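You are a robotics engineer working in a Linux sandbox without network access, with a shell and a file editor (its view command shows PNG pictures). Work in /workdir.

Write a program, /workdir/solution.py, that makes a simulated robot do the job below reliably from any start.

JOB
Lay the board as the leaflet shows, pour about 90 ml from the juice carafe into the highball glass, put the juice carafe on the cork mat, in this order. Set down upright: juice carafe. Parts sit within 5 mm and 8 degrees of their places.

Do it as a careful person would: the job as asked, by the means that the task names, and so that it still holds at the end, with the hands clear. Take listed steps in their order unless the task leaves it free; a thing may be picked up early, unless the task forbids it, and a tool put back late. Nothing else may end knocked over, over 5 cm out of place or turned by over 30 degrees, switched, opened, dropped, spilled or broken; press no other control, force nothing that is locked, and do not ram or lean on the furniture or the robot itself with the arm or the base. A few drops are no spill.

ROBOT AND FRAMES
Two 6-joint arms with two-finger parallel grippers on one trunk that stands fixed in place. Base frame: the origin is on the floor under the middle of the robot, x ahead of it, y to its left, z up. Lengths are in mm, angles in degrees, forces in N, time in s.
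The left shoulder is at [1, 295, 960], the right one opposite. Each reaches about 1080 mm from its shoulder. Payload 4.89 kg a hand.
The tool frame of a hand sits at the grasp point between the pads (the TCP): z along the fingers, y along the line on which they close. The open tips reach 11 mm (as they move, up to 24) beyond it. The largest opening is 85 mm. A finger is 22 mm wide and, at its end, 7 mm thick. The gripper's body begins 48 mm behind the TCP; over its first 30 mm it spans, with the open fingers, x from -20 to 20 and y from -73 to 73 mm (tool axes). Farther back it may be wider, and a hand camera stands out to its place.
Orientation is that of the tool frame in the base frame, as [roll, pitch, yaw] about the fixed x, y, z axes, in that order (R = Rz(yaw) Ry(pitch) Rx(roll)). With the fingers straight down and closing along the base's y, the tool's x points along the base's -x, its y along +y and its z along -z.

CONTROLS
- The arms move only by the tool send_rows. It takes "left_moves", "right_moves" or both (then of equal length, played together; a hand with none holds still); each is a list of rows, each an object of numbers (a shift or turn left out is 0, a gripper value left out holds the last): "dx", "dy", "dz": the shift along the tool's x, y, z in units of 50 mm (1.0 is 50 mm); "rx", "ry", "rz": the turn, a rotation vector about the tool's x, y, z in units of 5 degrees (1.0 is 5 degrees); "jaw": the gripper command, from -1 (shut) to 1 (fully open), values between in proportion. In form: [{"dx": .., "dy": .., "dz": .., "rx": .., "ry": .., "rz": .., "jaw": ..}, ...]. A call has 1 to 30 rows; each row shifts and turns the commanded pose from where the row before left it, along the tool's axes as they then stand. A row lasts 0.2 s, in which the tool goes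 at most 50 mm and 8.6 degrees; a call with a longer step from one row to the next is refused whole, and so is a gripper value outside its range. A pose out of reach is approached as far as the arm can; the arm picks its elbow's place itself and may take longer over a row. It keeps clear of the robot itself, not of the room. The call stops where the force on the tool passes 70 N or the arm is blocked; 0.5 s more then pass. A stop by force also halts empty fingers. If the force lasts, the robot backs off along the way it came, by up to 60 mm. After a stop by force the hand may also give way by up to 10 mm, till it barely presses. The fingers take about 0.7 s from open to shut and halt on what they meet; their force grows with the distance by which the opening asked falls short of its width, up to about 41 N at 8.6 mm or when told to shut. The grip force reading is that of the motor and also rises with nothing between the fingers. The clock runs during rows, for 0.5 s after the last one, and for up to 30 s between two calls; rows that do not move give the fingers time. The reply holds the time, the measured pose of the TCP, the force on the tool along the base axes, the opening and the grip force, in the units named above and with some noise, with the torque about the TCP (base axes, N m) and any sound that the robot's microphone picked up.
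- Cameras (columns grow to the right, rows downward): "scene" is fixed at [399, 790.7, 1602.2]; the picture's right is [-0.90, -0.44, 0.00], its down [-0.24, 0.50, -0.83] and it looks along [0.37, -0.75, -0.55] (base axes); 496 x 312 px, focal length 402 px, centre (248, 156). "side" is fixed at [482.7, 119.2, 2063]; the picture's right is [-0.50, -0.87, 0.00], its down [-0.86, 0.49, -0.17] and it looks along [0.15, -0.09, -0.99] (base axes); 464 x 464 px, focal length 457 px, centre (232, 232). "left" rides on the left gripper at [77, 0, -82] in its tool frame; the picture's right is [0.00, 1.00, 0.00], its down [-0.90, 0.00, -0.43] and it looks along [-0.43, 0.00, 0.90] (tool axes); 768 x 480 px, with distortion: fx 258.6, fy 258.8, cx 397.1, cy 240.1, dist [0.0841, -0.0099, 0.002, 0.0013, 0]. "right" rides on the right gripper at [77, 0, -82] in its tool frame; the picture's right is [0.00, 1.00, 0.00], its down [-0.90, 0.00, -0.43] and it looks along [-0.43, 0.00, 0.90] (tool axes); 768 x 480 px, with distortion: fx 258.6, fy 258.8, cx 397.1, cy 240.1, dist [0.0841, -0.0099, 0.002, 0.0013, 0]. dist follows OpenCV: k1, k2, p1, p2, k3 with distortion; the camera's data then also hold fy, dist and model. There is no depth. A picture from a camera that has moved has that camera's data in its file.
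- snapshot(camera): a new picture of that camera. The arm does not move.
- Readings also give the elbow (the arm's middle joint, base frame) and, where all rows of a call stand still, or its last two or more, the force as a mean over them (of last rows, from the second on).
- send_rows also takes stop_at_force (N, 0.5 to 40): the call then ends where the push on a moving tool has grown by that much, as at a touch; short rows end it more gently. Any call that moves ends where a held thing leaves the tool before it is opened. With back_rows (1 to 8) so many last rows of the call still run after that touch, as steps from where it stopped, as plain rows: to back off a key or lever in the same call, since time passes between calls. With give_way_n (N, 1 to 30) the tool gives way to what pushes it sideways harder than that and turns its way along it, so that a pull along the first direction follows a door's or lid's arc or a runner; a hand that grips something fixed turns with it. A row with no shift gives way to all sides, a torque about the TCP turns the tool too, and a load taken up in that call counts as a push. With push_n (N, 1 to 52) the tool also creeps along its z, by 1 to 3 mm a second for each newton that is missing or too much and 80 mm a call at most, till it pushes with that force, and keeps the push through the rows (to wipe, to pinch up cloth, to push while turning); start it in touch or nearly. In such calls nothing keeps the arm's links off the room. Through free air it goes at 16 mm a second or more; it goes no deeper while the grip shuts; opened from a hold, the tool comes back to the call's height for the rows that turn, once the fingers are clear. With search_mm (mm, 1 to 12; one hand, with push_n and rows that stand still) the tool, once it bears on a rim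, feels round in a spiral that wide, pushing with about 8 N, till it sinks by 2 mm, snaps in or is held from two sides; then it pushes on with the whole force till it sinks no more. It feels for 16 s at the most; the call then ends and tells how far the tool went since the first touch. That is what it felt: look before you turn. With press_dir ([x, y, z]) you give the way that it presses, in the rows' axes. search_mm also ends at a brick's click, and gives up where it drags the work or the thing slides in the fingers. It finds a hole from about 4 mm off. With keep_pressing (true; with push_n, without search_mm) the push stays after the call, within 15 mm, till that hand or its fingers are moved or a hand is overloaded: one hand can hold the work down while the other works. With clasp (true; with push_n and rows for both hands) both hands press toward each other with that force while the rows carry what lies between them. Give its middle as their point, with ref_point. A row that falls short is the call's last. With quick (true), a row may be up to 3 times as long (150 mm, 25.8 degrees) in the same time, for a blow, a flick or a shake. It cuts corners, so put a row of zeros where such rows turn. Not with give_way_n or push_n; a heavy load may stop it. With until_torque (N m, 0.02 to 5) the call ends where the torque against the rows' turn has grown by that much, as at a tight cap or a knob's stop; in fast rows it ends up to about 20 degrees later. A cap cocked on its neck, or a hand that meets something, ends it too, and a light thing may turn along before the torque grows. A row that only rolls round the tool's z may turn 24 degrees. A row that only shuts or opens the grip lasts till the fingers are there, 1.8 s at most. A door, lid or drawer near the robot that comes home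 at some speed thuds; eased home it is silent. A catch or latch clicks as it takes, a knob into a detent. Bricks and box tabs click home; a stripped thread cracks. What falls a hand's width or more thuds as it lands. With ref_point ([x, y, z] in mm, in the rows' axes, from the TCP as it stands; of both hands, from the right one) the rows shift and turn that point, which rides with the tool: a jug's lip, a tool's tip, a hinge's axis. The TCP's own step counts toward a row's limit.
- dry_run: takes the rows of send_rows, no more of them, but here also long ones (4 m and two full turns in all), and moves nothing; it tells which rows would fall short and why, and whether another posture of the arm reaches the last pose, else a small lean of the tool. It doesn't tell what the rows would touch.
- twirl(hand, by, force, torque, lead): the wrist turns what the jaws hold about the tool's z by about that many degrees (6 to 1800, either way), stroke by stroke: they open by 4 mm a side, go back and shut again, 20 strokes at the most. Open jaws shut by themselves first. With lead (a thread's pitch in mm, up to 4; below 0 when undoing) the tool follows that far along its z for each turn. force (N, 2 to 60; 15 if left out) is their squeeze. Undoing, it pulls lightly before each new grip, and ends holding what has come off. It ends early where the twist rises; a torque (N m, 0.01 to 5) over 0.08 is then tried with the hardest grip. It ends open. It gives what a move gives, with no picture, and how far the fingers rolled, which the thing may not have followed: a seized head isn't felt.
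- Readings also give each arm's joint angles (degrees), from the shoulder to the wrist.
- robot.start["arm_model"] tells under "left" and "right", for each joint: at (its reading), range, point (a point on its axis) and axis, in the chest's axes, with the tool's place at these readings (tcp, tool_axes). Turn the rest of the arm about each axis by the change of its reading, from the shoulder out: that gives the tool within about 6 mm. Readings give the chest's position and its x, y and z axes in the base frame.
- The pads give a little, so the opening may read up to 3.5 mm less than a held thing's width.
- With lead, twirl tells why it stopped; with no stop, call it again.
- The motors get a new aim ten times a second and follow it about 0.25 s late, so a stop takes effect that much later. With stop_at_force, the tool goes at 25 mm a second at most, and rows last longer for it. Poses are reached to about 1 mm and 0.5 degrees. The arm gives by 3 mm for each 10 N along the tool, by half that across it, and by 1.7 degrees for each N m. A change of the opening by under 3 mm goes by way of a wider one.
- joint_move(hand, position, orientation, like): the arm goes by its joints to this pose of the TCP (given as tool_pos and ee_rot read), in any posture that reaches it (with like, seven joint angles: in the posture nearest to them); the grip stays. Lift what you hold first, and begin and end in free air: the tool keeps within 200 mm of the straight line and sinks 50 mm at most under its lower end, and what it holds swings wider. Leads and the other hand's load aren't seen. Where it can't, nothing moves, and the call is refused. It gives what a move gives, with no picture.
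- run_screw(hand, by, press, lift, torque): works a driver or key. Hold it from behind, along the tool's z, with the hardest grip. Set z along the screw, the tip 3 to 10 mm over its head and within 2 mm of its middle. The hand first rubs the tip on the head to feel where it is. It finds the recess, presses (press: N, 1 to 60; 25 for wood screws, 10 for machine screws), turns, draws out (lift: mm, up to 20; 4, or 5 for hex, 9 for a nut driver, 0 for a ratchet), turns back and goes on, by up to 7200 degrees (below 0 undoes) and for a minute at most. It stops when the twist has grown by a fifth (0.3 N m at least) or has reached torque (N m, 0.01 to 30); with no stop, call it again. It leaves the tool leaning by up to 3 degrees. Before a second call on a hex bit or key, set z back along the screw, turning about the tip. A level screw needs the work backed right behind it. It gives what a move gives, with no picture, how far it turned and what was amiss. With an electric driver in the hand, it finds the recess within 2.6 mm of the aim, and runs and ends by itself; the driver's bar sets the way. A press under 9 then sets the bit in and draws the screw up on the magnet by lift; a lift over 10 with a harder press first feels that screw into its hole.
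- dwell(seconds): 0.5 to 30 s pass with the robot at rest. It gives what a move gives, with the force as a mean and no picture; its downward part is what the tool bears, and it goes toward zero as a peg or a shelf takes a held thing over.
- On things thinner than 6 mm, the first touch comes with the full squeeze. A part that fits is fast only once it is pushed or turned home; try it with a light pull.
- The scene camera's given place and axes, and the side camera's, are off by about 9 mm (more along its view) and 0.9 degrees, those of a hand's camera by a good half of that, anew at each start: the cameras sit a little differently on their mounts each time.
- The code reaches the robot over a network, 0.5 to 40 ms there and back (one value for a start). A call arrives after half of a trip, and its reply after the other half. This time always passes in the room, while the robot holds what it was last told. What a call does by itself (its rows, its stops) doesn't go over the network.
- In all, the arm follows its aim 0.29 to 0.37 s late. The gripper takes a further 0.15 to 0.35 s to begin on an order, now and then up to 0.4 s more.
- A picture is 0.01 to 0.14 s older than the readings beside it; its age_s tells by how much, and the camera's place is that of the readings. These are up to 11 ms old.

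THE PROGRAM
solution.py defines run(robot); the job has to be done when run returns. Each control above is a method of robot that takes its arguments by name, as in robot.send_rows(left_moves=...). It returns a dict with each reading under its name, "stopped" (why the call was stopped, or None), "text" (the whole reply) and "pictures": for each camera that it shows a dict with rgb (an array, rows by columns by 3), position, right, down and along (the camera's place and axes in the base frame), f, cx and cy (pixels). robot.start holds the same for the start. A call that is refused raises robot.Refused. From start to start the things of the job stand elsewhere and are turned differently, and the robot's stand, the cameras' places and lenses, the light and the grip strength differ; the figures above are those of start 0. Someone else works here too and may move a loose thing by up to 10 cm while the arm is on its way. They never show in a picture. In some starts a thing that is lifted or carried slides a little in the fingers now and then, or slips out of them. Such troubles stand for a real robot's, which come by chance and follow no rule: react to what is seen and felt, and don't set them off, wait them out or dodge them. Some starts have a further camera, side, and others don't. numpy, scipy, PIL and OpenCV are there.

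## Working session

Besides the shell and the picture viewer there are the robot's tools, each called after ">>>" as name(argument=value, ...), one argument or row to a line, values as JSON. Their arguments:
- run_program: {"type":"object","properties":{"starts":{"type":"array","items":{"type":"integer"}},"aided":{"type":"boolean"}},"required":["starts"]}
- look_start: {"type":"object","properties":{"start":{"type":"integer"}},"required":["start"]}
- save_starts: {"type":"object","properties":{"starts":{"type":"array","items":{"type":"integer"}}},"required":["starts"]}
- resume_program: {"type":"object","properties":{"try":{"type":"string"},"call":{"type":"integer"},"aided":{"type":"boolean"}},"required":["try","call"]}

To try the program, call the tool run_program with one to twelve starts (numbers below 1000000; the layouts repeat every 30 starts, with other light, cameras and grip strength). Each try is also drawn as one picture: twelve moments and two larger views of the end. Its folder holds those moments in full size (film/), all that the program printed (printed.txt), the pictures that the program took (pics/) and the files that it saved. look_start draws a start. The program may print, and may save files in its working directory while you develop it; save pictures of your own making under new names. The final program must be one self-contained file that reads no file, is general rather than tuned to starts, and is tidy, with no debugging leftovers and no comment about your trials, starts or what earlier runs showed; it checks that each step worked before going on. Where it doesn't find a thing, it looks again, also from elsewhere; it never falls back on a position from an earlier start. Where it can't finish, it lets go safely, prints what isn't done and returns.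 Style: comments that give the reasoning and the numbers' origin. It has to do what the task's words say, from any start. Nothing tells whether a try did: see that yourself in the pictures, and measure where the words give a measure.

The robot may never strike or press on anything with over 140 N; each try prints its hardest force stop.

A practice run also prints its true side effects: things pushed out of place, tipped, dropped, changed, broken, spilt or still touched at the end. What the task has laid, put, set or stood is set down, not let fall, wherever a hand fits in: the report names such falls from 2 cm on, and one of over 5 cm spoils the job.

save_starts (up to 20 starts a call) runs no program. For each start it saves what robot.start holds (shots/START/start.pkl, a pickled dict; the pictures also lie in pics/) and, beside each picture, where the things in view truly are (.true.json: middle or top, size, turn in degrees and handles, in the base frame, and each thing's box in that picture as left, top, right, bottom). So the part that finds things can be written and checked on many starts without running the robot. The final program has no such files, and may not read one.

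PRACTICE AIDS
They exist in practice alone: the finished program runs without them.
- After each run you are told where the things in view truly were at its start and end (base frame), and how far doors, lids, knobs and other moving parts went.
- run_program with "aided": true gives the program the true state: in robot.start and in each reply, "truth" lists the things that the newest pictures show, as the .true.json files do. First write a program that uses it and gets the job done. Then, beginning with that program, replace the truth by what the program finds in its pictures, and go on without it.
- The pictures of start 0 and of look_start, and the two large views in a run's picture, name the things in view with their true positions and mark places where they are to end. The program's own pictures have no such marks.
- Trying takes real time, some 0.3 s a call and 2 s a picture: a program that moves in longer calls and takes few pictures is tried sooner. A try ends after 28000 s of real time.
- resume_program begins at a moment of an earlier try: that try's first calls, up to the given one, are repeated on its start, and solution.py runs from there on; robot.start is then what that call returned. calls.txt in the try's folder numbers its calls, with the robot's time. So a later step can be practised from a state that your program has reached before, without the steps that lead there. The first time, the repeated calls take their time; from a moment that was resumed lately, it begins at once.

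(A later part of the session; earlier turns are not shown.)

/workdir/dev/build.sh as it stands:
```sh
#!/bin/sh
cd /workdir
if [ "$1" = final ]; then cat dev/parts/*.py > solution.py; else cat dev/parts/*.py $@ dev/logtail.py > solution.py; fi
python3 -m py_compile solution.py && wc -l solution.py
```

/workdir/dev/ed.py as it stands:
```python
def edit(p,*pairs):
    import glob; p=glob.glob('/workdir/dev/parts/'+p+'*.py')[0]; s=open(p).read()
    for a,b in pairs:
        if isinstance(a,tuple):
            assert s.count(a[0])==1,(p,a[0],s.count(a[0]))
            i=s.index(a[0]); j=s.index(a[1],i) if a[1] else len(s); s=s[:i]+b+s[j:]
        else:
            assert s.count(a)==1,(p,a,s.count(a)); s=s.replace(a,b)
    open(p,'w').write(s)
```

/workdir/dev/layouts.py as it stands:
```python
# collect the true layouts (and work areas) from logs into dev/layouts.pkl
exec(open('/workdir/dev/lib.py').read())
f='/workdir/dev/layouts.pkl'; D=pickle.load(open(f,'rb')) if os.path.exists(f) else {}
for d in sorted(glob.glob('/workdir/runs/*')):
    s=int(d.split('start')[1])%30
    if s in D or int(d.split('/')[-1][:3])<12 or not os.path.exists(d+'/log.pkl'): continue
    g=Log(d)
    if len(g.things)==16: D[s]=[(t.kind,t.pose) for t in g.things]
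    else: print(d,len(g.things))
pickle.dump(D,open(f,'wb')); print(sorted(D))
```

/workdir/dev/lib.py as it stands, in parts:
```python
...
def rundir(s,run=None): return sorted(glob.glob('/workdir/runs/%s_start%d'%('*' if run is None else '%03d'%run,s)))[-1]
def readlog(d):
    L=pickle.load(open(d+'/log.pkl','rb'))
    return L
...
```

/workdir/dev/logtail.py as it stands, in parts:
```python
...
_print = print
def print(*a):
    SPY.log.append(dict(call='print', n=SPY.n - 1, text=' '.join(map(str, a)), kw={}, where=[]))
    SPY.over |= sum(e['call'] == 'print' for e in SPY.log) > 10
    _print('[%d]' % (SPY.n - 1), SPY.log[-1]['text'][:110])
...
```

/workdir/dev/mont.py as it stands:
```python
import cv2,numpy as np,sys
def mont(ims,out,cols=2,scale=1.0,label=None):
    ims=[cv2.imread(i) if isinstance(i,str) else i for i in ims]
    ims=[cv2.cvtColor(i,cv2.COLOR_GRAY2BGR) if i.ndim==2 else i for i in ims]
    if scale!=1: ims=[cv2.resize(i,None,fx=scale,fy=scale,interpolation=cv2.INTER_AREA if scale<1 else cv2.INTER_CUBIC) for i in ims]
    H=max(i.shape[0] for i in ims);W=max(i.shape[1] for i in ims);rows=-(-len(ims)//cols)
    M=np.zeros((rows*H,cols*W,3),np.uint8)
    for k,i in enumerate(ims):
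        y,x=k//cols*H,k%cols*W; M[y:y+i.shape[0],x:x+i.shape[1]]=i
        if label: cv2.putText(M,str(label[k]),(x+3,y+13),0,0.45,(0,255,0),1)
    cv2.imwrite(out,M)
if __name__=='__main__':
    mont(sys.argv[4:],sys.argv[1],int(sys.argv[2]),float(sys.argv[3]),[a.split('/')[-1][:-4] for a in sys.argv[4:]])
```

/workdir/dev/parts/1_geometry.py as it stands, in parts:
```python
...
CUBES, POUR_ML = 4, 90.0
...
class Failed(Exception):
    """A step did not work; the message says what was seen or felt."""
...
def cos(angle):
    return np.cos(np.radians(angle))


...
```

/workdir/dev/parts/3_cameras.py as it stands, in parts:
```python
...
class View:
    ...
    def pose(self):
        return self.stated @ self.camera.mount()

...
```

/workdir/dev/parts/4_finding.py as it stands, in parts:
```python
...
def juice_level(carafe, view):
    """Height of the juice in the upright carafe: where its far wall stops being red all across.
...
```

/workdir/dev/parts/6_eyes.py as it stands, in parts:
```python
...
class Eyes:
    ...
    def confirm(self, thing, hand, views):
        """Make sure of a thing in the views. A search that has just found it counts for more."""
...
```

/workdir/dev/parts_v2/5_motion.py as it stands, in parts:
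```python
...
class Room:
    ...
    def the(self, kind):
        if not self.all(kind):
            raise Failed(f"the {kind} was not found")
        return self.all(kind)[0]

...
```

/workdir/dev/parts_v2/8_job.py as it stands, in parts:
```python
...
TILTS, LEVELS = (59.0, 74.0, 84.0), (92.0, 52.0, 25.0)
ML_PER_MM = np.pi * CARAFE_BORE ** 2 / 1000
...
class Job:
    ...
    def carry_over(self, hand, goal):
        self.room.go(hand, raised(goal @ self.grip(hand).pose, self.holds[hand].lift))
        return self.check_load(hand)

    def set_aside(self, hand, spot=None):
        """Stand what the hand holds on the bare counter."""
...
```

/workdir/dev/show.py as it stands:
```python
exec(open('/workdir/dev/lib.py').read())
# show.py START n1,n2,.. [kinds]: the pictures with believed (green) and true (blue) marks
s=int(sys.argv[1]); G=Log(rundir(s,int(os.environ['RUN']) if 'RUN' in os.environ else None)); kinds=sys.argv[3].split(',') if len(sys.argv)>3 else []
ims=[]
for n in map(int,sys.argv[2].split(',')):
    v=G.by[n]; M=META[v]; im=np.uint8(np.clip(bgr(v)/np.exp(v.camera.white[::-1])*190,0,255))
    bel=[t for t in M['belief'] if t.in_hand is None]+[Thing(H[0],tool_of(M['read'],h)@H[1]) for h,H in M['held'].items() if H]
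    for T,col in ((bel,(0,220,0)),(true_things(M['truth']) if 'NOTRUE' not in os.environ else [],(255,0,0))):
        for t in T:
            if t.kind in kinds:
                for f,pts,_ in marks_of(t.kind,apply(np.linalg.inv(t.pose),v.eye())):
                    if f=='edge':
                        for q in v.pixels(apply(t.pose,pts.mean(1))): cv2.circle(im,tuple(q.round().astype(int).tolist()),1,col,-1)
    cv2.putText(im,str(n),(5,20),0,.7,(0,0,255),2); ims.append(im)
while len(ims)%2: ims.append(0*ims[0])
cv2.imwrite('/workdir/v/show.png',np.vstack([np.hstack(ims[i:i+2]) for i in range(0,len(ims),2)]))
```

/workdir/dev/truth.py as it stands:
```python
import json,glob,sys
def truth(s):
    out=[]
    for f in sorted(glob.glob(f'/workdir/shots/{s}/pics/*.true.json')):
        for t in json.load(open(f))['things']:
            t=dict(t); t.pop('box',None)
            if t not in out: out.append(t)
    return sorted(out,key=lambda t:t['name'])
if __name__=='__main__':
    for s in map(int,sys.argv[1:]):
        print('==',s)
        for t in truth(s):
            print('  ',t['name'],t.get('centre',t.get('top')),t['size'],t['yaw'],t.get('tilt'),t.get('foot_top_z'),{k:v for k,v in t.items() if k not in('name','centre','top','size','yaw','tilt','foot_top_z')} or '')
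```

```bash
cd /workdir; python3 dev/trace.py 78 178 196 wedge,cup | cut -c1-250; python3 dev/show.py 78 180,192 wedge,cube
```

```text
178 advance/fetch/pick/go/move L12 t361 [ 834.4 163.4 1081.2] l15 y-100 w38.5 g0 F[-0.2 1.3 0.2]
179 advance/fetch/pick/snap/rest L1 t362 [ 834.4 163.3 1081.3] l15 y-100 w38.5 g0 F[0.2 0.5 0.7]
180 advance/fetch/pick/snap SNAP wedge[838. 185. 967.5] y-101 cup[843. 209. 945.] y-101
181 advance/fetch/pick/move L2 t364 [ 834.6 167.2 1071.7] l15 y-101 w38.5 g0 F[-0.9 0.2 0.5]
182 advance/fetch/pick/take/feel L20 t369 [ 839.2 182.9 1014.6] l15 y-101 w38.5 g0 F[-0.1 -0.8 -0.1]
183 advance/fetch/pick/take/jaws L1 t371 [ 839.1 183. 1015. ] l15 y-101 w22.1 g15 F[-0.2 0. -0.2]
184 advance/fetch/pick/take/rest L1 t372 [ 839.1 183. 1015. ] l15 y-101 w22.1 g15 F[0. 0.9 0.2]
185 advance/fetch/pick/move L8 t374 [ 838.6 182.3 1054.3] l15 y-101 w22.1 g15 F[-0.4 0.9 -0.1]
186 advance/put/carry_over/go/move L23 t380 [ 685.1 167.6 1114.3] l15 y-5 w16.3 g0 F[ 0.2 -0.1 -0.4] STOP stopped in row 23 (left hand): the held thing left the tool; the comma
   >> Once more: the left arm stopped on its way: stopped in row 23 (left hand): the held thing left the tool; the commanded pose is now the measured one.
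187 rest L4 t381 [ 685.2 167.6 1114.2] l15 y-5 w16.3 g0 F[ 0.6 -0.2 0.1]
188 catch_up/let_go/jaws L1 t383 [ 685.2 167.6 1114.2] l15 y-5 w31.5 g0 F[ 0. -0.9 -0.7]
189 catch_up/let_go/move L8 t385 [ 703.4 166. 1182.3] l15 y-5 w31.9 g0 F[-0.2 0. 0.2]
190 p/search/review/look_round/go/move L11 t388 [ 673.2 166.4 1307.4] l0 y0 w31.9 g0 F[ 0.7 -0.4 0. ]
191 search/review/look_round/snap/rest L1 t389 [ 673.2 166.5 1307.5] l0 y0 w31.9 g0 F[-1.1 0.4 -0.4]
192 h_up/search/review/look_round/snap SNAP wedge[796.7 118.1 945.4] y-35 cup[843. 209. 945.] y-102
193 p/search/review/look_round/go/move L8 t391 [ 732. 346.5 1253.9] l0 y-0 w31.6 g0 F[ 0.2 0.2 -0.7]
194 search/review/look_round/snap/rest L1 t392 [ 731.9 346.1 1254. ] l0 y-0 w31.8 g0 F[ 0. -0.7 -0.5]
195 h_up/search/review/look_round/snap SNAP wedge[796.7 118.1 945.4] y-35 cup[843. 209. 945.] y-102
196 p/search/review/look_round/go/move L13 t396 [ 634.2 82.9 1279.8] l25 y60 w31.8 g0 F[ 1.5 -0.8 0.2]
```

View /workdir/v/show.png

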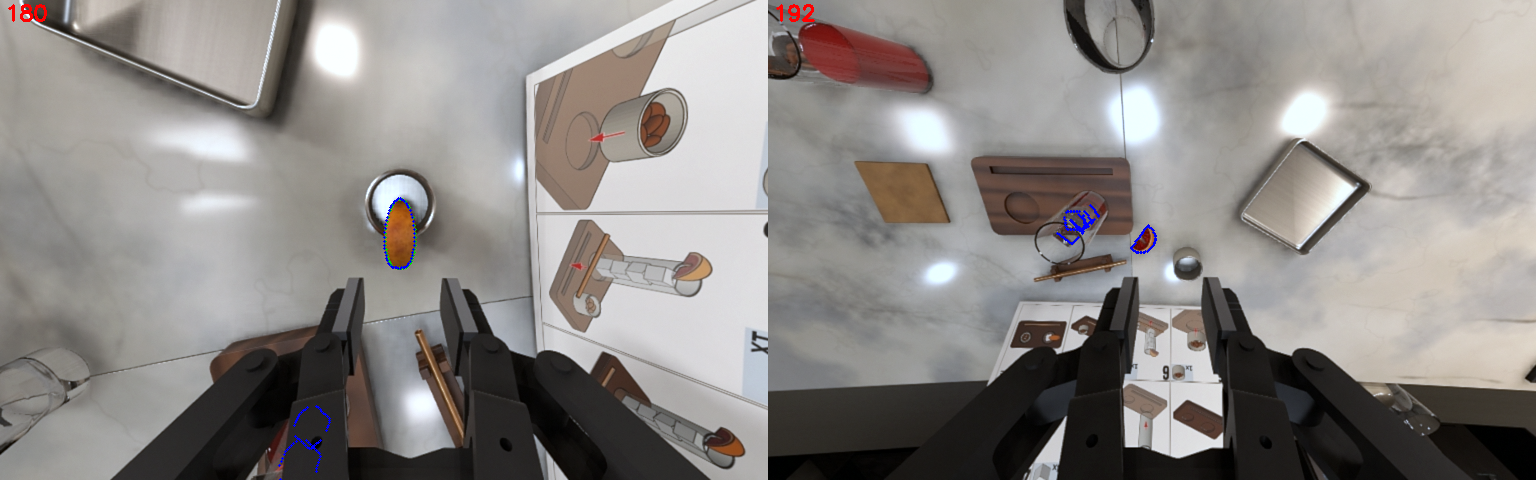

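```bash
cd /workdir; cat > /tmp/e.py <<'E'
import sys; sys.path.insert(0,'/workdir/dev')
from ed import edit
edit('8',
('''        raise Failed(f"the {thing.kind} ended {height:.0f} mm over its place")''',
'''        self.set_aside(hand)        # to be seen and taken afresh
        raise Failed(f"the {thing.kind} ended {height:.0f} mm over its place")'''),
('''        for yaw in (0, 35, -35):''','''        for yaw in (0, 0, 35, -35):     # the first picture may only show that the carafe has swung'''),
('''                readings.append(juice_level(arms.pose(hand) @ carafe.in_hand, view))
''','''                pose = arms.pose(hand) @ carafe.in_hand
                if pose[2, 2] > cos(2.0):
                    readings.append(juice_level(pose, view))
'''),
('''        if goal is not None:
            self.carry_over(hand, goal)
''','''        if goal is not None:        # the carafe hides the glass, but not the board that holds it
            self.eyes.confirm(self.room.the("board"), hand, [self.carry_over(hand, goal)])
'''),
('TILTS, LEVELS = (59.0, 70.0, 75.0, 80.0)','TILTS, LEVELS = (58.5, 69.5, 74.5, 79.5)'),
('return self.poured > POUR_ML - 6','return self.poured > POUR_ML - 7'))
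E
python3 /tmp/e.py; cat >> dev/logtail.py <<'E'
_gauge = Job.gauge
def _gauge2(s, hand, mouth):
    _gauge(s, hand, mouth); r = s.arms.robot.dwell(seconds=20); _print('weight', r[hand + '_ft_force'], 'level %.1f' % (s.full_level - s.poured / ML_PER_MM))
Job.gauge = _gauge2
E
dev/build.sh; python3 dev/layouts.py | tail -3; cat dev/prune.py; du -sh runs
```

```text
2090 solution.py
[0, 1, 2, 3, 4, 5, 6, 7, 8, 9, 10, 11, 12, 13, 14, 15, 16, 17, 18, 19, 20, 21, 22, 23]
# drop repeated snapshots (same pose, same place in the program) from logs, and the pics folders
exec(open('/workdir/dev/lib.py').read())
import shutil
for d in sorted(glob.glob('/workdir/runs/%03d_*'%int(sys.argv[1]))):
    shutil.rmtree(d+'/pics',ignore_errors=True)
    L=readlog(d); seen=[]; last=L[0]; out=[]; k=0
    for e in L:
        if e['call']!='snapshot':
            if 'left_width' in e: last=e
            if e['call']!='start': e['pictures']={}
            out.append(e); continue
        n=list(e['pictures'])[0]; P=tool_of(last,n) if n in HANDS else np.eye(4); key=(n,tuple(e['where'][-3:]),round(sum(sum(t.get('centre',[0])) for t in e.get('truth',[]))/20))
        if any(a==key and steps_between(P,Q,(6,3))<1 for a,Q in seen): continue
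        seen.append((key,P)); out.append(e); k+=1
    pickle.dump(out,open(d+'/log.pkl','wb')); print(d,k)
2.5G	runs
```

>>> run_program(
  starts=[84,85,86,87,88,89,90,92,95,101,106,111],
  aided=true,
)

```text
start 84: the program ran to its end; ended at 1125 s after 621 calls; force stops 0; side effects: none; picture: runs/017_start84/film.png
truly, at the start (base frame, mm): serving board middle [703.0, 94.0, 956.0], turned -96.0 degrees; highball glass middle [472.0, -249.0, 1017.0], turned 6.0 degrees; large ice cube middle [773.0, 347.0, 963.0], turned -154.0 degrees; large ice cube middle [529.0, 291.0, 959.0], turned 92.0 degrees; large ice cube middle [713.0, 372.0, 959.0], turned -163.0 degrees; large ice cube middle [819.0, 246.0, 959.0], turned -69.0 degrees; notched orange wedge middle [851.0, 161.0, 951.0], turned -52.0 degrees; almond ramekin middle [636.0, -136.0, 962.0], turned -66.0 degrees; copper straw middle [839.0, -94.0, 965.0], turned -81.0 degrees; juice carafe middle [583.0, -284.0, 1018.0], turned -175.0 degrees; cork mat top [720.0, -260.0, 950.0], turned -90.0 degrees; rocks glass middle [510.0, 110.0, 1002.0], turned -79.0 degrees
truly, at the end (base frame, mm): serving board middle [703.0, 94.0, 956.0], turned -96.0 degrees; highball glass middle [722.0, 143.0, 1032.0], turned -15.0 degrees; large ice cube middle [833.0, 62.0, 963.0], turned -180.0 degrees; large ice cube middle [725.0, 143.0, 990.0], turned 6.0 degrees; large ice cube middle [582.0, 323.0, 959.0], turned 134.0 degrees; large ice cube middle [819.0, 246.0, 959.0], turned -69.0 degrees; notched orange wedge middle [982.0, 126.0, 951.0], turned -77.0 degrees; almond ramekin middle [636.0, -136.0, 962.0], turned -66.0 degrees; copper straw middle [839.0, -94.0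, 965.0], turned -81.0 degrees; juice carafe middle [583.0, -284.0, 1018.0], turned -175.0 degrees; cork mat top [720.0, -260.0, 950.0], turned -90.0 degrees; ice pan middle [890.0, 120.0, 958.0], turned -90.0 degrees; garnish cup middle [991.0, 194.0, 965.0], turned -74.0 degrees; drink leaflet middle [1095.0, 80.0, 1078.0], turned -101.0 degrees; straw rest middle [839.0, -94.0, 955.0], turned -81.0 degrees; rocks glass middle [510.0, 110.0, 1002.0], turned -79.0 degrees
[76] Once more: the glass did not show where it had been.
[213] Once more: the cube did not show where it had been.
[290] Once more: the fingers shut to 32 mm, which is not the cube.
[309] Once more: the fingers shut to 32 mm, which is not the cube.
[323] Once more: the cube did not show where it had been.
[336] Once more: the cube did not show where it had been.
[407] Once more: the cube did not show where it had been.
[421] Once more: the cube did not show where it had been.
[434] Once more: the cube did not show where it had been.
[505] Once more: the cube did not show where it had been.
[621] Once more: the cube did not show where it had been.
real 1591 cpu 261 sim 1125 calls 622

start 85: the program ran to its end; ended at 853 s after 300 calls; force stops 0; side effects: none; picture: runs/017_start85/film.png
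truly, at the start (base frame, mm): serving board middle [752.0, -79.0, 956.0], turned -86.0 degrees; highball glass middle [520.0, -283.0, 1017.0], turned 123.0 degrees; large ice cube middle [697.0, 217.0, 963.0], turned -79.0 degrees; large ice cube middle [734.0, 87.0, 959.0], turned -49.0 degrees; large ice cube middle [631.0, -1.0, 959.0], turned 28.0 degrees; large ice cube middle [881.0, 227.0, 959.0], turned 77.0 degrees; notched orange wedge middle [881.0, 140.0, 983.0], turned -120.0 degrees; almond ramekin middle [610.0, -264.0, 962.0], turned -9.0 degrees; copper straw middle [886.0, -187.0, 965.0], turned -106.0 degrees; juice carafe middle [777.0, -261.0, 1018.0], turned -85.0 degrees; cork mat top [720.0, -360.0, 950.0], turned -90.0 degrees; rocks glass middle [510.0, 10.0, 1002.0], turned -79.0 degrees
truly, at the end (base frame, mm): serving board middle [752.0, -79.0, 956.0], turned -86.0 degrees; highball glass middle [766.0, -27.0, 1032.0], turned 142.0 degrees; large ice cube middle [759.0, -28.0, 1014.0], turned -116.0 degrees; large ice cube middle [767.0, -28.0, 1042.0], turned -56.0 degrees; large ice cube middle [772.0, -26.0, 986.0], turned -13.0 degrees; large ice cube middle [765.0, -30.0, 1070.0], turned 35.0 degrees; notched orange wedge middle [763.0, 0.0, 1103.0], turned 96.0 degrees; almond ramekin middle [773.0, -140.0, 977.0], turned -20.0 degrees; copper straw middle [886.0, -187.0, 965.0], turned -106.0 degrees; juice carafe middle [777.0, -261.0, 1018.0], turned -85.0 degrees; cork mat top [720.0, -360.0, 950.0], turned -90.0 degrees; straw rest middle [886.0, -187.0, 955.0], turned -106.0 degrees; cork mat middle [720.0, -360.0, 948.0], turned -90.0 degrees; drink leaflet middle [1039.0, -72.0, 1078.0], turned -87.0 degrees
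[200] Once more: no grip takes the straw to its place.
[210] Once more: no grip takes the straw to its place.
[220] Once more: no grip takes the straw to its place.
[230] Once more: no grip takes the straw to its place.
[240] Once more: no grip takes the straw to its place.
[250] Once more: no grip takes the straw to its place.
[260] Once more: no grip takes the straw to its place.
[270] Once more: no grip takes the straw to its place.
[280] Once more: no grip takes the straw to its place.
[290] Once more: no grip takes the straw to its place.
[300] Once more: no grip takes the straw to its place.
real 1436 cpu 429 sim 853 calls 301

start 86: the program ran to its end; ended at 499 s after 257 calls; force stops 0; side effects: none; picture: runs/017_start86/film.png
truly, at the start (base frame, mm): serving board middle [773.0, 125.0, 956.0], turned -91.0 degrees; highball glass middle [597.0, -180.0, 1017.0], turned 115.0 degrees; large ice cube middle [749.0, 293.0, 959.0], turned 90.0 degrees; large ice cube middle [687.0, 303.0, 959.0], turned -157.0 degrees; large ice cube middle [595.0, 214.0, 959.0], turned -180.0 degrees; large ice cube middle [917.0, 380.0, 959.0], turned 110.0 degrees; notched orange wedge middle [844.0, 264.0, 960.0], turned 150.0 degrees; almond ramekin middle [481.0, 45.0, 962.0], turned 0.0 degrees; copper straw middle [907.0, 86.0, 965.0], turned -89.0 degrees; juice carafe middle [567.0, 106.0, 1018.0], turned 92.0 degrees; cork mat top [720.0, -160.0, 950.0], turned -90.0 degrees
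truly, at the end (base frame, mm): serving board middle [773.0, 125.0, 956.0], turned -91.0 degrees; highball glass middle [790.0, 176.0, 1032.0], turned 159.0 degrees; large ice cube middle [788.0, 174.0, 1042.0], turned 103.0 degrees; large ice cube middle [792.0, 173.0, 1014.0], turned -138.0 degrees; large ice cube middle [788.0, 181.0, 986.0], turned -92.0 degrees; large ice cube middle [790.0, 177.0, 1070.0], turned 104.0 degrees; notched orange wedge middle [844.0, 264.0, 960.0], turned 150.0 degrees; almond ramekin middle [481.0, 45.0, 962.0], turned 0.0 degrees; copper straw middle [907.0, 86.0, 965.0], turned -89.0 degrees; juice carafe middle [567.0, 106.0, 1018.0], turned 92.0 degrees; cork mat top [720.0, -160.0, 950.0], turned -90.0 degrees; garnish cup middle [877.0, 293.0, 965.0], turned -91.0 degrees; ice pan middle [790.0, 465.0, 958.0], turned -90.0 degrees; rocks glass middle [510.0, 210.0, 1002.0], turned -79.0 degrees; straw rest middle [907.0, 86.0, 955.0], turned -89.0 degrees; drink leaflet middle [1043.0, 114.0, 1078.0], turned -92.0 degrees
[157] Once more: no grip takes the wedge to its place.
[167] Once more: no grip takes the wedge to its place.
[177] Once more: no grip takes the wedge to its place.
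[187] Once more: no grip takes the wedge to its place.
[197] Once more: no grip takes the wedge to its place.
[207] Once more: no grip takes the wedge to its place.
[217] Once more: no grip takes the wedge to its place.
[227] Once more: no grip takes the wedge to its place.
[237] Once more: no grip takes the wedge to its place.
[247] Once more: no grip takes the wedge to its place.
[257] Once more: no grip takes the wedge to its place.
real 933 cpu 158 sim 499 calls 258

start 87: the program ran to its end; ended at 621 s after 289 calls; force stops 0; side effects: none; picture: runs/017_start87/film.png
truly, at the start (base frame, mm): serving board middle [715.0, -200.0, 956.0], turned 93.0 degrees; highball glass middle [467.0, -370.0, 1017.0], turned 79.0 degrees; large ice cube middle [786.0, 247.0, 963.0], turned -163.0 degrees; large ice cube middle [657.0, 0.0, 959.0], turned 61.0 degrees; large ice cube middle [792.0, -22.0, 959.0], turned 75.0 degrees; large ice cube middle [906.0, 219.0, 959.0], turned 160.0 degrees; notched orange wedge middle [862.0, 49.0, 951.0], turned 61.0 degrees; almond ramekin middle [579.0, -322.0, 962.0], turned -96.0 degrees; copper straw middle [860.0, -232.0, 965.0], turned -117.0 degrees; juice carafe middle [747.0, -512.0, 1018.0], turned 17.0 degrees; cork mat top [720.0, -410.0, 950.0], turned -90.0 degrees; rocks glass middle [510.0, -40.0, 1002.0], turned -79.0 degrees
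truly, at the end (base frame, mm): serving board middle [715.0, -200.0, 956.0], turned 93.0 degrees; highball glass middle [701.0, -252.0, 1032.0], turned 82.0 degrees; large ice cube middle [700.0, -250.0, 1042.0], turned -131.0 degrees; large ice cube middle [702.0, -256.0, 986.0], turned 19.0 degrees; large ice cube middle [702.0, -252.0, 1014.0], turned 33.0 degrees; large ice cube middle [701.0, -250.0, 1070.0], turned 138.0 degrees; notched orange wedge middle [702.0, -278.0, 1103.0], turned 93.0 degrees; almond ramekin middle [695.0, -140.0, 977.0], turned -105.0 degrees; copper straw middle [762.0, -198.0, 964.0], turned 93.0 degrees; juice carafe middle [720.0, -410.0, 1023.0], turned 46.0 degrees; cork mat top [720.0, -410.0, 950.0], turned -90.0 degrees
weight [-0.1, 0.6, -4.4] level 90.5
weight [-0.9, 0.4, -3.0] level 46.5
[267] Poured 92 ml.
[289] All steps are done.
real 1084 cpu 120 sim 621 calls 290

start 88: the program ran to its end; ended at 617 s after 296 calls; force stops 0; side effects: none; picture: runs/017_start88/film.png
truly, at the start (base frame, mm): serving board middle [674.0, -44.0, 956.0], turned 89.0 degrees; highball glass middle [533.0, -295.0, 1017.0], turned 98.0 degrees; large ice cube middle [637.0, 219.0, 959.0], turned 144.0 degrees; large ice cube middle [901.0, 190.0, 959.0], turned -53.0 degrees; large ice cube middle [569.0, 254.0, 959.0], turned -70.0 degrees; large ice cube middle [707.0, 229.0, 959.0], turned -31.0 degrees; notched orange wedge middle [801.0, 57.0, 983.0], turned -72.0 degrees; almond ramekin middle [856.0, -288.0, 962.0], turned -13.0 degrees; copper straw middle [911.0, -20.0, 965.0], turned -90.0 degrees; juice carafe middle [821.0, -143.0, 1018.0], turned 99.0 degrees; cork mat top [720.0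, -260.0, 950.0], turned -90.0 degrees; rocks glass middle [510.0, 110.0, 1002.0], turned -79.0 degrees
truly, at the end (base frame, mm): serving board middle [674.0, -44.0, 956.0], turned 89.0 degrees; highball glass middle [654.0, -95.0, 1032.0], turned 67.0 degrees; large ice cube middle [653.0, -91.0, 1014.0], turned 88.0 degrees; large ice cube middle [655.0, -96.0, 1070.0], turned -90.0 degrees; large ice cube middle [655.0, -97.0, 986.0], turned -75.0 degrees; large ice cube middle [654.0, -92.0, 1042.0], turned -76.0 degrees; notched orange wedge middle [655.0, -122.0, 1103.0], turned -91.0 degrees; almond ramekin middle [659.0, 17.0, 977.0], turned -74.0 degrees; copper straw middle [720.0, -47.0, 964.0], turned -91.0 degrees; juice carafe middle [718.0, -259.0, 1023.0], turned 45.0 degrees; cork mat top [720.0, -260.0, 950.0], turned -90.0 degrees
[77] Once more: the glass did not show where it had been.
[232] Once more: the straw did not show where it had been.
weight [-0.1, -0.7, -3.2] level 90.2
weight [0.6, 0.4, -2.9] level 45.5
[275] Poured 94 ml.
[296] All steps are done.
real 1114 cpu 126 sim 617 calls 297

start 89: the program ran to its end; ended at 600 s after 287 calls; force stops 0; side effects: none; picture: runs/017_start89/film.png
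truly, at the start (base frame, mm): serving board middle [724.0, -27.0, 956.0], turned 109.0 degrees; highball glass middle [600.0, -242.0, 1017.0], turned -71.0 degrees; large ice cube middle [835.0, 347.0, 959.0], turned -40.0 degrees; large ice cube middle [710.0, 212.0, 959.0], turned -116.0 degrees; large ice cube middle [611.0, 147.0, 959.0], turned 29.0 degrees; large ice cube middle [777.0, 373.0, 959.0], turned 4.0 degrees; notched orange wedge middle [791.0, 163.0, 983.0], turned -115.0 degrees; almond ramekin middle [567.0, -54.0, 962.0], turned 48.0 degrees; copper straw middle [884.0, 17.0, 965.0], turned -101.0 degrees; juice carafe middle [855.0, -294.0, 1018.0], turned 171.0 degrees; cork mat top [720.0, -260.0, 950.0], turned -90.0 degrees; rocks glass middle [510.0, 110.0, 1002.0], turned -79.0 degrees
truly, at the end (base frame, mm): serving board middle [724.0, -27.0, 956.0], turned 109.0 degrees; highball glass middle [725.0, -80.0, 1032.0], turned -97.0 degrees; large ice cube middle [724.0, -79.0, 1070.0], turned -71.0 degrees; large ice cube middle [724.0, -83.0, 1014.0], turned -160.0 degrees; large ice cube middle [730.0, -75.0, 986.0], turned 111.0 degrees; large ice cube middle [726.0, -85.0, 1042.0], turned -64.0 degrees; notched orange wedge middle [735.0, -106.0, 1103.0], turned -71.0 degrees; almond ramekin middle [688.0, 26.0, 977.0], turned 37.0 degrees; copper straw middle [769.0, -12.0, 964.0], turned -71.0 degrees; juice carafe middle [720.0, -258.0, 1023.0], turned 16.0 degrees; cork mat top [720.0, -260.0, 950.0], turned -90.0 degrees
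[222] Once more: the straw did not show where it had been.
weight [0.0, 0.5, -3.9] level 90.8
weight [-0.5, 0.4, -3.3] level 46.5
[266] Poured 93 ml.
[287] All steps are done.
real 1099 cpu 120 sim 600 calls 288

start 90: the program ran to its end; ended at 598 s after 275 calls; force stops 0; side effects: none; picture: runs/017_start90/film.png
truly, at the start (base frame, mm): serving board middle [723.0, -27.0, 956.0], turned 149.0 degrees; highball glass middle [522.0, -51.0, 1017.0], turned 94.0 degrees; large ice cube middle [687.0, 156.0, 959.0], turned -164.0 degrees; large ice cube middle [1006.0, 347.0, 959.0], turned 108.0 degrees; large ice cube middle [643.0, 320.0, 959.0], turned 91.0 degrees; large ice cube middle [761.0, 176.0, 959.0], turned 111.0 degrees; notched orange wedge middle [848.0, 139.0, 983.0], turned -93.0 degrees; almond ramekin middle [540.0, -216.0, 962.0], turned -157.0 degrees; copper straw middle [908.0, -49.0, 965.0], turned -89.0 degrees; juice carafe middle [840.0, -203.0, 1018.0], turned 65.0 degrees; cork mat top [720.0, -260.0, 950.0], turned -90.0 degrees; rocks glass middle [510.0, 110.0, 1002.0], turned -79.0 degrees
truly, at the end (base frame, mm): serving board middle [723.0, -27.0, 956.0], turned 149.0 degrees; highball glass middle [758.0, -66.0, 1032.0], turned 63.0 degrees; large ice cube middle [765.0, -69.0, 986.0], turned 164.0 degrees; large ice cube middle [757.0, -66.0, 1070.0], turned 89.0 degrees; large ice cube middle [759.0, -66.0, 1014.0], turned 61.0 degrees; large ice cube middle [757.0, -65.0, 1042.0], turned 73.0 degrees; notched orange wedge middle [781.0, -81.0, 1103.0], turned -31.0 degrees; almond ramekin middle [663.0, -10.0, 977.0], turned 173.0 degrees; copper straw middle [745.0, 13.0,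 964.0], turned -30.0 degrees; juice carafe middle [720.0, -260.0, 1023.0], turned -2.0 degrees; cork mat top [720.0, -260.0, 950.0], turned -90.0 degrees
weight [-0.4, 0.3, -3.5] level 91.0
weight [-0.8, -0.4, -2.3] level 46.5
[254] Poured 93 ml.
[275] All steps are done.
real 1136 cpu 127 sim 598 calls 276

start 92: the program ran to its end; ended at 675 s after 317 calls; force stops 0; side effects: none; picture: runs/017_start92/film.png
truly, at the start (base frame, mm): serving board middle [663.0, -40.0, 956.0], turned 91.0 degrees; highball glass middle [532.0, -517.0, 1017.0], turned 52.0 degrees; large ice cube middle [767.0, 64.0, 959.0], turned 153.0 degrees; large ice cube middle [970.0, 142.0, 959.0], turned -63.0 degrees; large ice cube middle [955.0, 259.0, 959.0], turned -68.0 degrees; large ice cube middle [761.0, 208.0, 963.0], turned 114.0 degrees; notched orange wedge middle [841.0, 92.0, 951.0], turned 1.0 degrees; almond ramekin middle [808.0, -46.0, 962.0], turned -128.0 degrees; copper straw middle [803.0, -211.0, 965.0], turned -53.0 degrees; juice carafe middle [634.0, -296.0, 1018.0], turned -176.0 degrees; cork mat top [720.0, -410.0, 950.0], turned -90.0 degrees; rocks glass middle [510.0, -40.0, 1002.0], turned -79.0 degrees
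truly, at the end (base frame, mm): serving board middle [663.0, -40.0, 956.0], turned 91.0 degrees; highball glass middle [648.0, -90.0, 1032.0], turned 127.0 degrees; large ice cube middle [652.0, -92.0, 986.0], turned 121.0 degrees; large ice cube middle [653.0, -88.0, 1042.0], turned -135.0 degrees; large ice cube middle [646.0, -89.0, 1070.0], turned -150.0 degrees; large ice cube middle [642.0, -89.0, 1014.0], turned 90.0 degrees; notched orange wedge middle [648.0, -117.0, 1103.0], turned -88.0 degrees; almond ramekin middle [647.0, 23.0, 977.0], turned -127.0 degrees; copper straw middle [709.0, -40.0, 964.0], turned -89.0 degrees; juice carafe middle [720.0, -410.0, 1023.0], turned 16.0 degrees; cork mat top [720.0, -410.0, 950.0], turned -90.0 degrees
[153] Once more: the cube did not show where it had been.
weight [0.3, -1.0, -4.4] level 91.2
weight [0.6, -0.3, -2.7] level 50.5
[295] Poured 85 ml.
[317] All steps are done.
real 1183 cpu 149 sim 675 calls 318

start 95: the program ran to its end; ended at 672 s after 314 calls; force stops 0; side effects: none; picture: runs/017_start95/film.png
truly, at the start (base frame, mm): serving board middle [770.0, -12.0, 956.0], turned -99.0 degrees; highball glass middle [630.0, -26.0, 1017.0], turned -112.0 degrees; large ice cube middle [756.0, 227.0, 959.0], turned 48.0 degrees; large ice cube middle [544.0, 213.0, 959.0], turned 130.0 degrees; large ice cube middle [634.0, 298.0, 959.0], turned -88.0 degrees; large ice cube middle [638.0, 214.0, 959.0], turned 49.0 degrees; notched orange wedge middle [858.0, 172.0, 983.0], turned -79.0 degrees; almond ramekin middle [509.0, -239.0, 962.0], turned -96.0 degrees; copper straw middle [917.0, 60.0, 965.0], turned -86.0 degrees; juice carafe middle [606.0, -128.0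, 1018.0], turned -53.0 degrees; cork mat top [720.0, -260.0, 950.0], turned -90.0 degrees; rocks glass middle [510.0, 110.0, 1002.0], turned -79.0 degrees
truly, at the end (base frame, mm): serving board middle [770.0, -12.0, 956.0], turned -99.0 degrees; highball glass middle [793.0, 36.0, 1032.0], turned -90.0 degrees; large ice cube middle [792.0, 34.0, 1070.0], turned 36.0 degrees; large ice cube middle [790.0, 32.0, 986.0], turned 141.0 degrees; large ice cube middle [790.0, 42.0, 1042.0], turned -142.0 degrees; large ice cube middle [799.0, 40.0, 1014.0], turned 39.0 degrees; notched orange wedge middle [797.0, 63.0, 1103.0], turned -99.0 degrees; almond ramekin middle [777.0, -75.0, 977.0], turned -150.0 degrees; copper straw middle [725.0, -5.0, 964.0], turned 81.0 degrees; juice carafe middle [720.0, -259.0, 1023.0], turned 7.0 degrees; cork mat top [720.0, -260.0, 950.0], turned -90.0 degrees
[174] Once more: the wedge ended -4 mm over its place.
weight [-0.1, -0.1, -3.3] level 87.0
weight [0.4, -0.1, -3.1] level 46.2
[281] Poured 85 ml.
[301] Once more: the carafe did not show where it had been.
[314] All steps are done.
real 1170 cpu 130 sim 672 calls 315

start 101: the program ran to its end; ended at 644 s after 295 calls; force stops 0; side effects: none; picture: runs/017_start101/film.png
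truly, at the start (base frame, mm): serving board middle [752.0, 2.0, 956.0], turned -96.0 degrees; highball glass middle [565.0, -230.0, 1017.0], turned -84.0 degrees; large ice cube middle [743.0, 224.0, 959.0], turned -26.0 degrees; large ice cube middle [496.0, 275.0, 959.0], turned 95.0 degrees; large ice cube middle [656.0, 281.0, 959.0], turned 112.0 degrees; large ice cube middle [522.0, -10.0, 959.0], turned 126.0 degrees; notched orange wedge middle [881.0, 208.0, 960.0], turned -47.0 degrees; almond ramekin middle [452.0, -79.0, 962.0], turned -13.0 degrees; copper straw middle [896.0, -2.0, 965.0], turned -76.0 degrees; juice carafe middle [598.0, -23.0, 1018.0], turned -95.0 degrees; cork mat top [720.0, -260.0, 950.0], turned -90.0 degrees; rocks glass middle [510.0, 110.0, 1002.0], turned -79.0 degrees
truly, at the end (base frame, mm): serving board middle [752.0, 2.0, 956.0], turned -96.0 degrees; highball glass middle [775.0, 50.0, 1032.0], turned -30.0 degrees; large ice cube middle [775.0, 51.0, 1070.0], turned -51.0 degrees; large ice cube middle [775.0, 53.0, 1014.0], turned 130.0 degrees; large ice cube middle [774.0, 50.0, 1042.0], turned 129.0 degrees; large ice cube middle [774.0, 45.0, 986.0], turned 130.0 degrees; notched orange wedge middle [776.0, 78.0, 1103.0], turned -96.0 degrees; almond ramekin middle [762.0, -61.0, 977.0], turned -49.0 degrees; copper straw middle [706.0, 7.0, 964.0], turned -96.0 degrees; juice carafe middle [721.0, -262.0, 1023.0], turned -104.0 degrees; cork mat top [720.0, -260.0, 950.0], turned -90.0 degrees
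weight [-0.7, -0.1, -3.8] level 91.0
weight [0.2, 0.4, -2.7] level 46.0
[272] Poured 94 ml.
[295] All steps are done.
real 1157 cpu 140 sim 644 calls 296

start 106: the program ran to its end; ended at 256 s after 154 calls; force stops 0; side effects: none; picture: runs/017_start106/film.png
truly, at the start (base frame, mm): serving board middle [610.0, 519.0, 956.0], turned -49.0 degrees; highball glass middle [514.0, 271.0, 1017.0], turned 141.0 degrees; large ice cube middle [436.0, 353.0, 959.0], turned -107.0 degrees; large ice cube middle [581.0, 778.0, 959.0], turned -87.0 degrees; large ice cube middle [400.0, 584.0, 959.0], turned 78.0 degrees; large ice cube middle [240.0, 678.0, 959.0], turned -3.0 degrees; notched orange wedge middle [516.0, 724.0, 983.0], turned -23.0 degrees; almond ramekin middle [659.0, 222.0, 962.0], turned -86.0 degrees; copper straw middle [718.0, 624.0, 965.0], turned -53.0 degrees; juice carafe middle [521.0, 396.0, 1018.0], turned 175.0 degrees; cork mat top [764.0, 325.0, 950.0], turned -45.0 degrees; rocks glass middle [354.0, 438.0, 1002.0], turned -34.0 degrees
truly, at the end (base frame, mm): serving board middle [610.0, 519.0, 956.0], turned -49.0 degrees; highball glass middle [514.0, 271.0, 1017.0], turned 141.0 degrees; large ice cube middle [436.0, 353.0, 959.0], turned -107.0 degrees; large ice cube middle [581.0, 778.0, 959.0], turned -87.0 degrees; large ice cube middle [400.0, 584.0, 959.0], turned 78.0 degrees; large ice cube middle [240.0, 678.0, 959.0], turned -3.0 degrees; notched orange wedge middle [516.0, 724.0, 983.0], turned -23.0 degrees; almond ramekin middle [659.0, 222.0, 962.0], turned -86.0 degrees; copper straw middle [718.0, 624.0, 965.0], turned -53.0 degrees; juice carafe middle [521.0, 396.0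, 1018.0], turned 175.0 degrees; cork mat top [764.0, 325.0, 950.0], turned -45.0 degrees; garnish cup middle [493.0, 734.0, 965.0], turned -23.0 degrees; ice pan middle [371.0, 817.0, 958.0], turned -45.0 degrees; drink leaflet middle [788.0, 759.0, 1078.0], turned -45.0 degrees; straw rest middle [718.0, 624.0, 955.0], turned -53.0 degrees; rocks glass middle [354.0, 438.0, 1002.0], turned -34.0 degrees
[14] Once more: the left arm stopped on its way: stopped in row 13 (left hand): the arm was blocked (upper arm on s
[28] Once more: the left arm stopped on its way: stopped in row 13 (left hand): the arm was blocked (upper arm on s
[42] Once more: the left arm stopped on its way: stopped in row 13 (left hand): the arm was blocked (upper arm on s
[56] Once more: the left arm stopped on its way: stopped in row 13 (left hand): the arm was blocked (upper arm on s
[70] Once more: the left arm stopped on its way: stopped in row 13 (left hand): the arm was blocked (upper arm on s
[84] Once more: the left arm stopped on its way: stopped in row 13 (left hand): the arm was blocked (upper arm on s
[98] Once more: the left arm stopped on its way: stopped in row 13 (left hand): the arm was blocked (upper arm on s
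[112] Once more: the left arm stopped on its way: stopped in row 13 (left hand): the arm was blocked (upper arm on s
[126] Once more: the left arm stopped on its way: stopped in row 13 (left hand): the arm was blocked (upper arm on s
[140] Once more: the left arm stopped on its way: stopped in row 13 (left hand): the arm was blocked (upper arm on s
[154] Once more: the left arm stopped on its way: stopped in row 13 (left hand): the arm was blocked (upper arm on s
real 194 cpu 11 sim 256 calls 155

start 111: the program ran to its end; ended at 978 s after 444 calls; force stops 0; side effects: none; picture: runs/017_start111/film.png
truly, at the start (base frame, mm): serving board middle [718.0, -23.0, 956.0], turned -85.0 degrees; highball glass middle [582.0, -361.0, 1017.0], turned 130.0 degrees; large ice cube middle [822.0, 306.0, 963.0], turned 37.0 degrees; large ice cube middle [922.0, 179.0, 959.0], turned 0.0 degrees; large ice cube middle [1033.0, 250.0, 959.0], turned -27.0 degrees; large ice cube middle [648.0, 166.0, 959.0], turned 152.0 degrees; notched orange wedge middle [845.0, 92.0, 983.0], turned 127.0 degrees; almond ramekin middle [549.0, -221.0, 962.0], turned 53.0 degrees; copper straw middle [833.0, -108.0, 965.0], turned -83.0 degrees; juice carafe middle [697.0, -254.0, 1018.0], turned 21.0 degrees; cork mat top [720.0, -360.0, 950.0], turned -90.0 degrees; rocks glass middle [510.0, 10.0, 1002.0], turned -79.0 degrees
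truly, at the end (base frame, mm): serving board middle [718.0, -23.0, 956.0], turned -85.0 degrees; highball glass middle [730.0, 27.0, 1032.0], turned 120.0 degrees; large ice cube middle [730.0, 25.0, 1014.0], turned -12.0 degrees; large ice cube middle [729.0, 28.0, 1042.0], turned -40.0 degrees; large ice cube middle [730.0, 27.0, 1070.0], turned -85.0 degrees; large ice cube middle [732.0, 31.0, 986.0], turned 153.0 degrees; notched orange wedge middle [728.0, 54.0, 1103.0], turned 94.0 degrees; almond ramekin middle [740.0, -84.0, 977.0], turned 12.0 degrees; copper straw middle [671.0, -29.0, 964.0], turned -86.0 degrees; juice carafe middle [721.0, -360.0, 1023.0], turned -124.0 degrees; cork mat top [720.0, -360.0, 950.0], turned -90.0 degrees
weight [1.2, 0.7, -3.0] level 90.8
weight [0.2, -0.8, -1.9] level 46.2
[422] Poured 93 ml.
[444] All steps are done.
real 1427 cpu 234 sim 978 calls 445
```

```bash
cd /workdir; sed -i '/^_gauge = /,$d' dev/logtail.py; python3 dev/layouts.py | tail -1; python3 - <<'E'
exec(open('/workdir/dev/lib.py').read())
L=readlog(rundir(106))
for e in L[:17]:
    if 'left_width' in e and e['call']!='snapshot' and e['kw'].get('left_moves',9)>1: print(e['n'],e['kw'],e['left_tool_pos'],e['left_joint angles'],e['left_elbow'],e.get('stopped'))
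print(L[0]['arm_model']['left']['range'],L[0]['chest position'])
E
```

```text
[0, 1, 2, 3, 4, 5, 6, 7, 8, 9, 10, 11, 12, 13, 14, 15, 16, 17, 18, 19, 20, 21, 22, 23, 24, 25, 26, 27, 28, 29]
0 {} [261.8, 395.5, 1342.0] [-34.3, -33.2, 0.0, 80.0, 46.8, 90.0, -34.3] [-129.9, 281.5, 1314.8] None
1 {'right_moves': 9} [261.8, 395.4, 1342.0] [-34.3, -33.2, 0.0, 80.0, 46.8, 90.0, -34.3] [-129.9, 281.5, 1314.8] None
2 {'left_moves': 12} [540.8, 581.3, 1246.2] [-37.4, -5.6, 0.0, 83.3, 87.3, 82.9, -37.0] [29.4, 387.4, 1383.3] None
5 {'left_moves': 15} [639.0, 530.0, 1205.1] [-27.4, 14.7, 0.0, 63.2, 71.8, 81.8, 52.3] [157.9, 464.0, 1374.6] None
8 {'left_moves': 15} [790.6, 630.4, 1179.2] [-26.2, 42.0, 0.0, 26.2, 68.1, 89.9, 133.8] [317.8, 538.6, 1276.2] None
11 {'left_moves': 21} [389.7, 429.7, 1179.8] [-23.8, -37.1, 0.0, 116.2, 99.2, 92.3, 5.9] [-175.3, 306.1, 1296.0] None
14 {'left_moves': 17} [458.6, 737.5, 1211.0] [-57.9, -1.5, 0.0, 82.2, 82.0, 81.8, -96.1] [59.8, 409.2, 1385.1] stopped in row 13 (left hand): the arm was blocked (upper arm on something outside); the commanded pose is now the measured one
15 {'left_moves': 4} [458.4, 736.9, 1211.4] [-57.8, -1.6, 0.0, 82.3, 82.1, 81.8, -96.0] [56.5, 404.6, 1385.9] None
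[[-170.0, 170.0], [-95.0, 112.0], [0.0, 0.0], [2.0, 164.0], [-66.0, 273.0], [-170.0, 170.0], [-175.0, 175.0]] [0.0, 0.0, 959.9]
```

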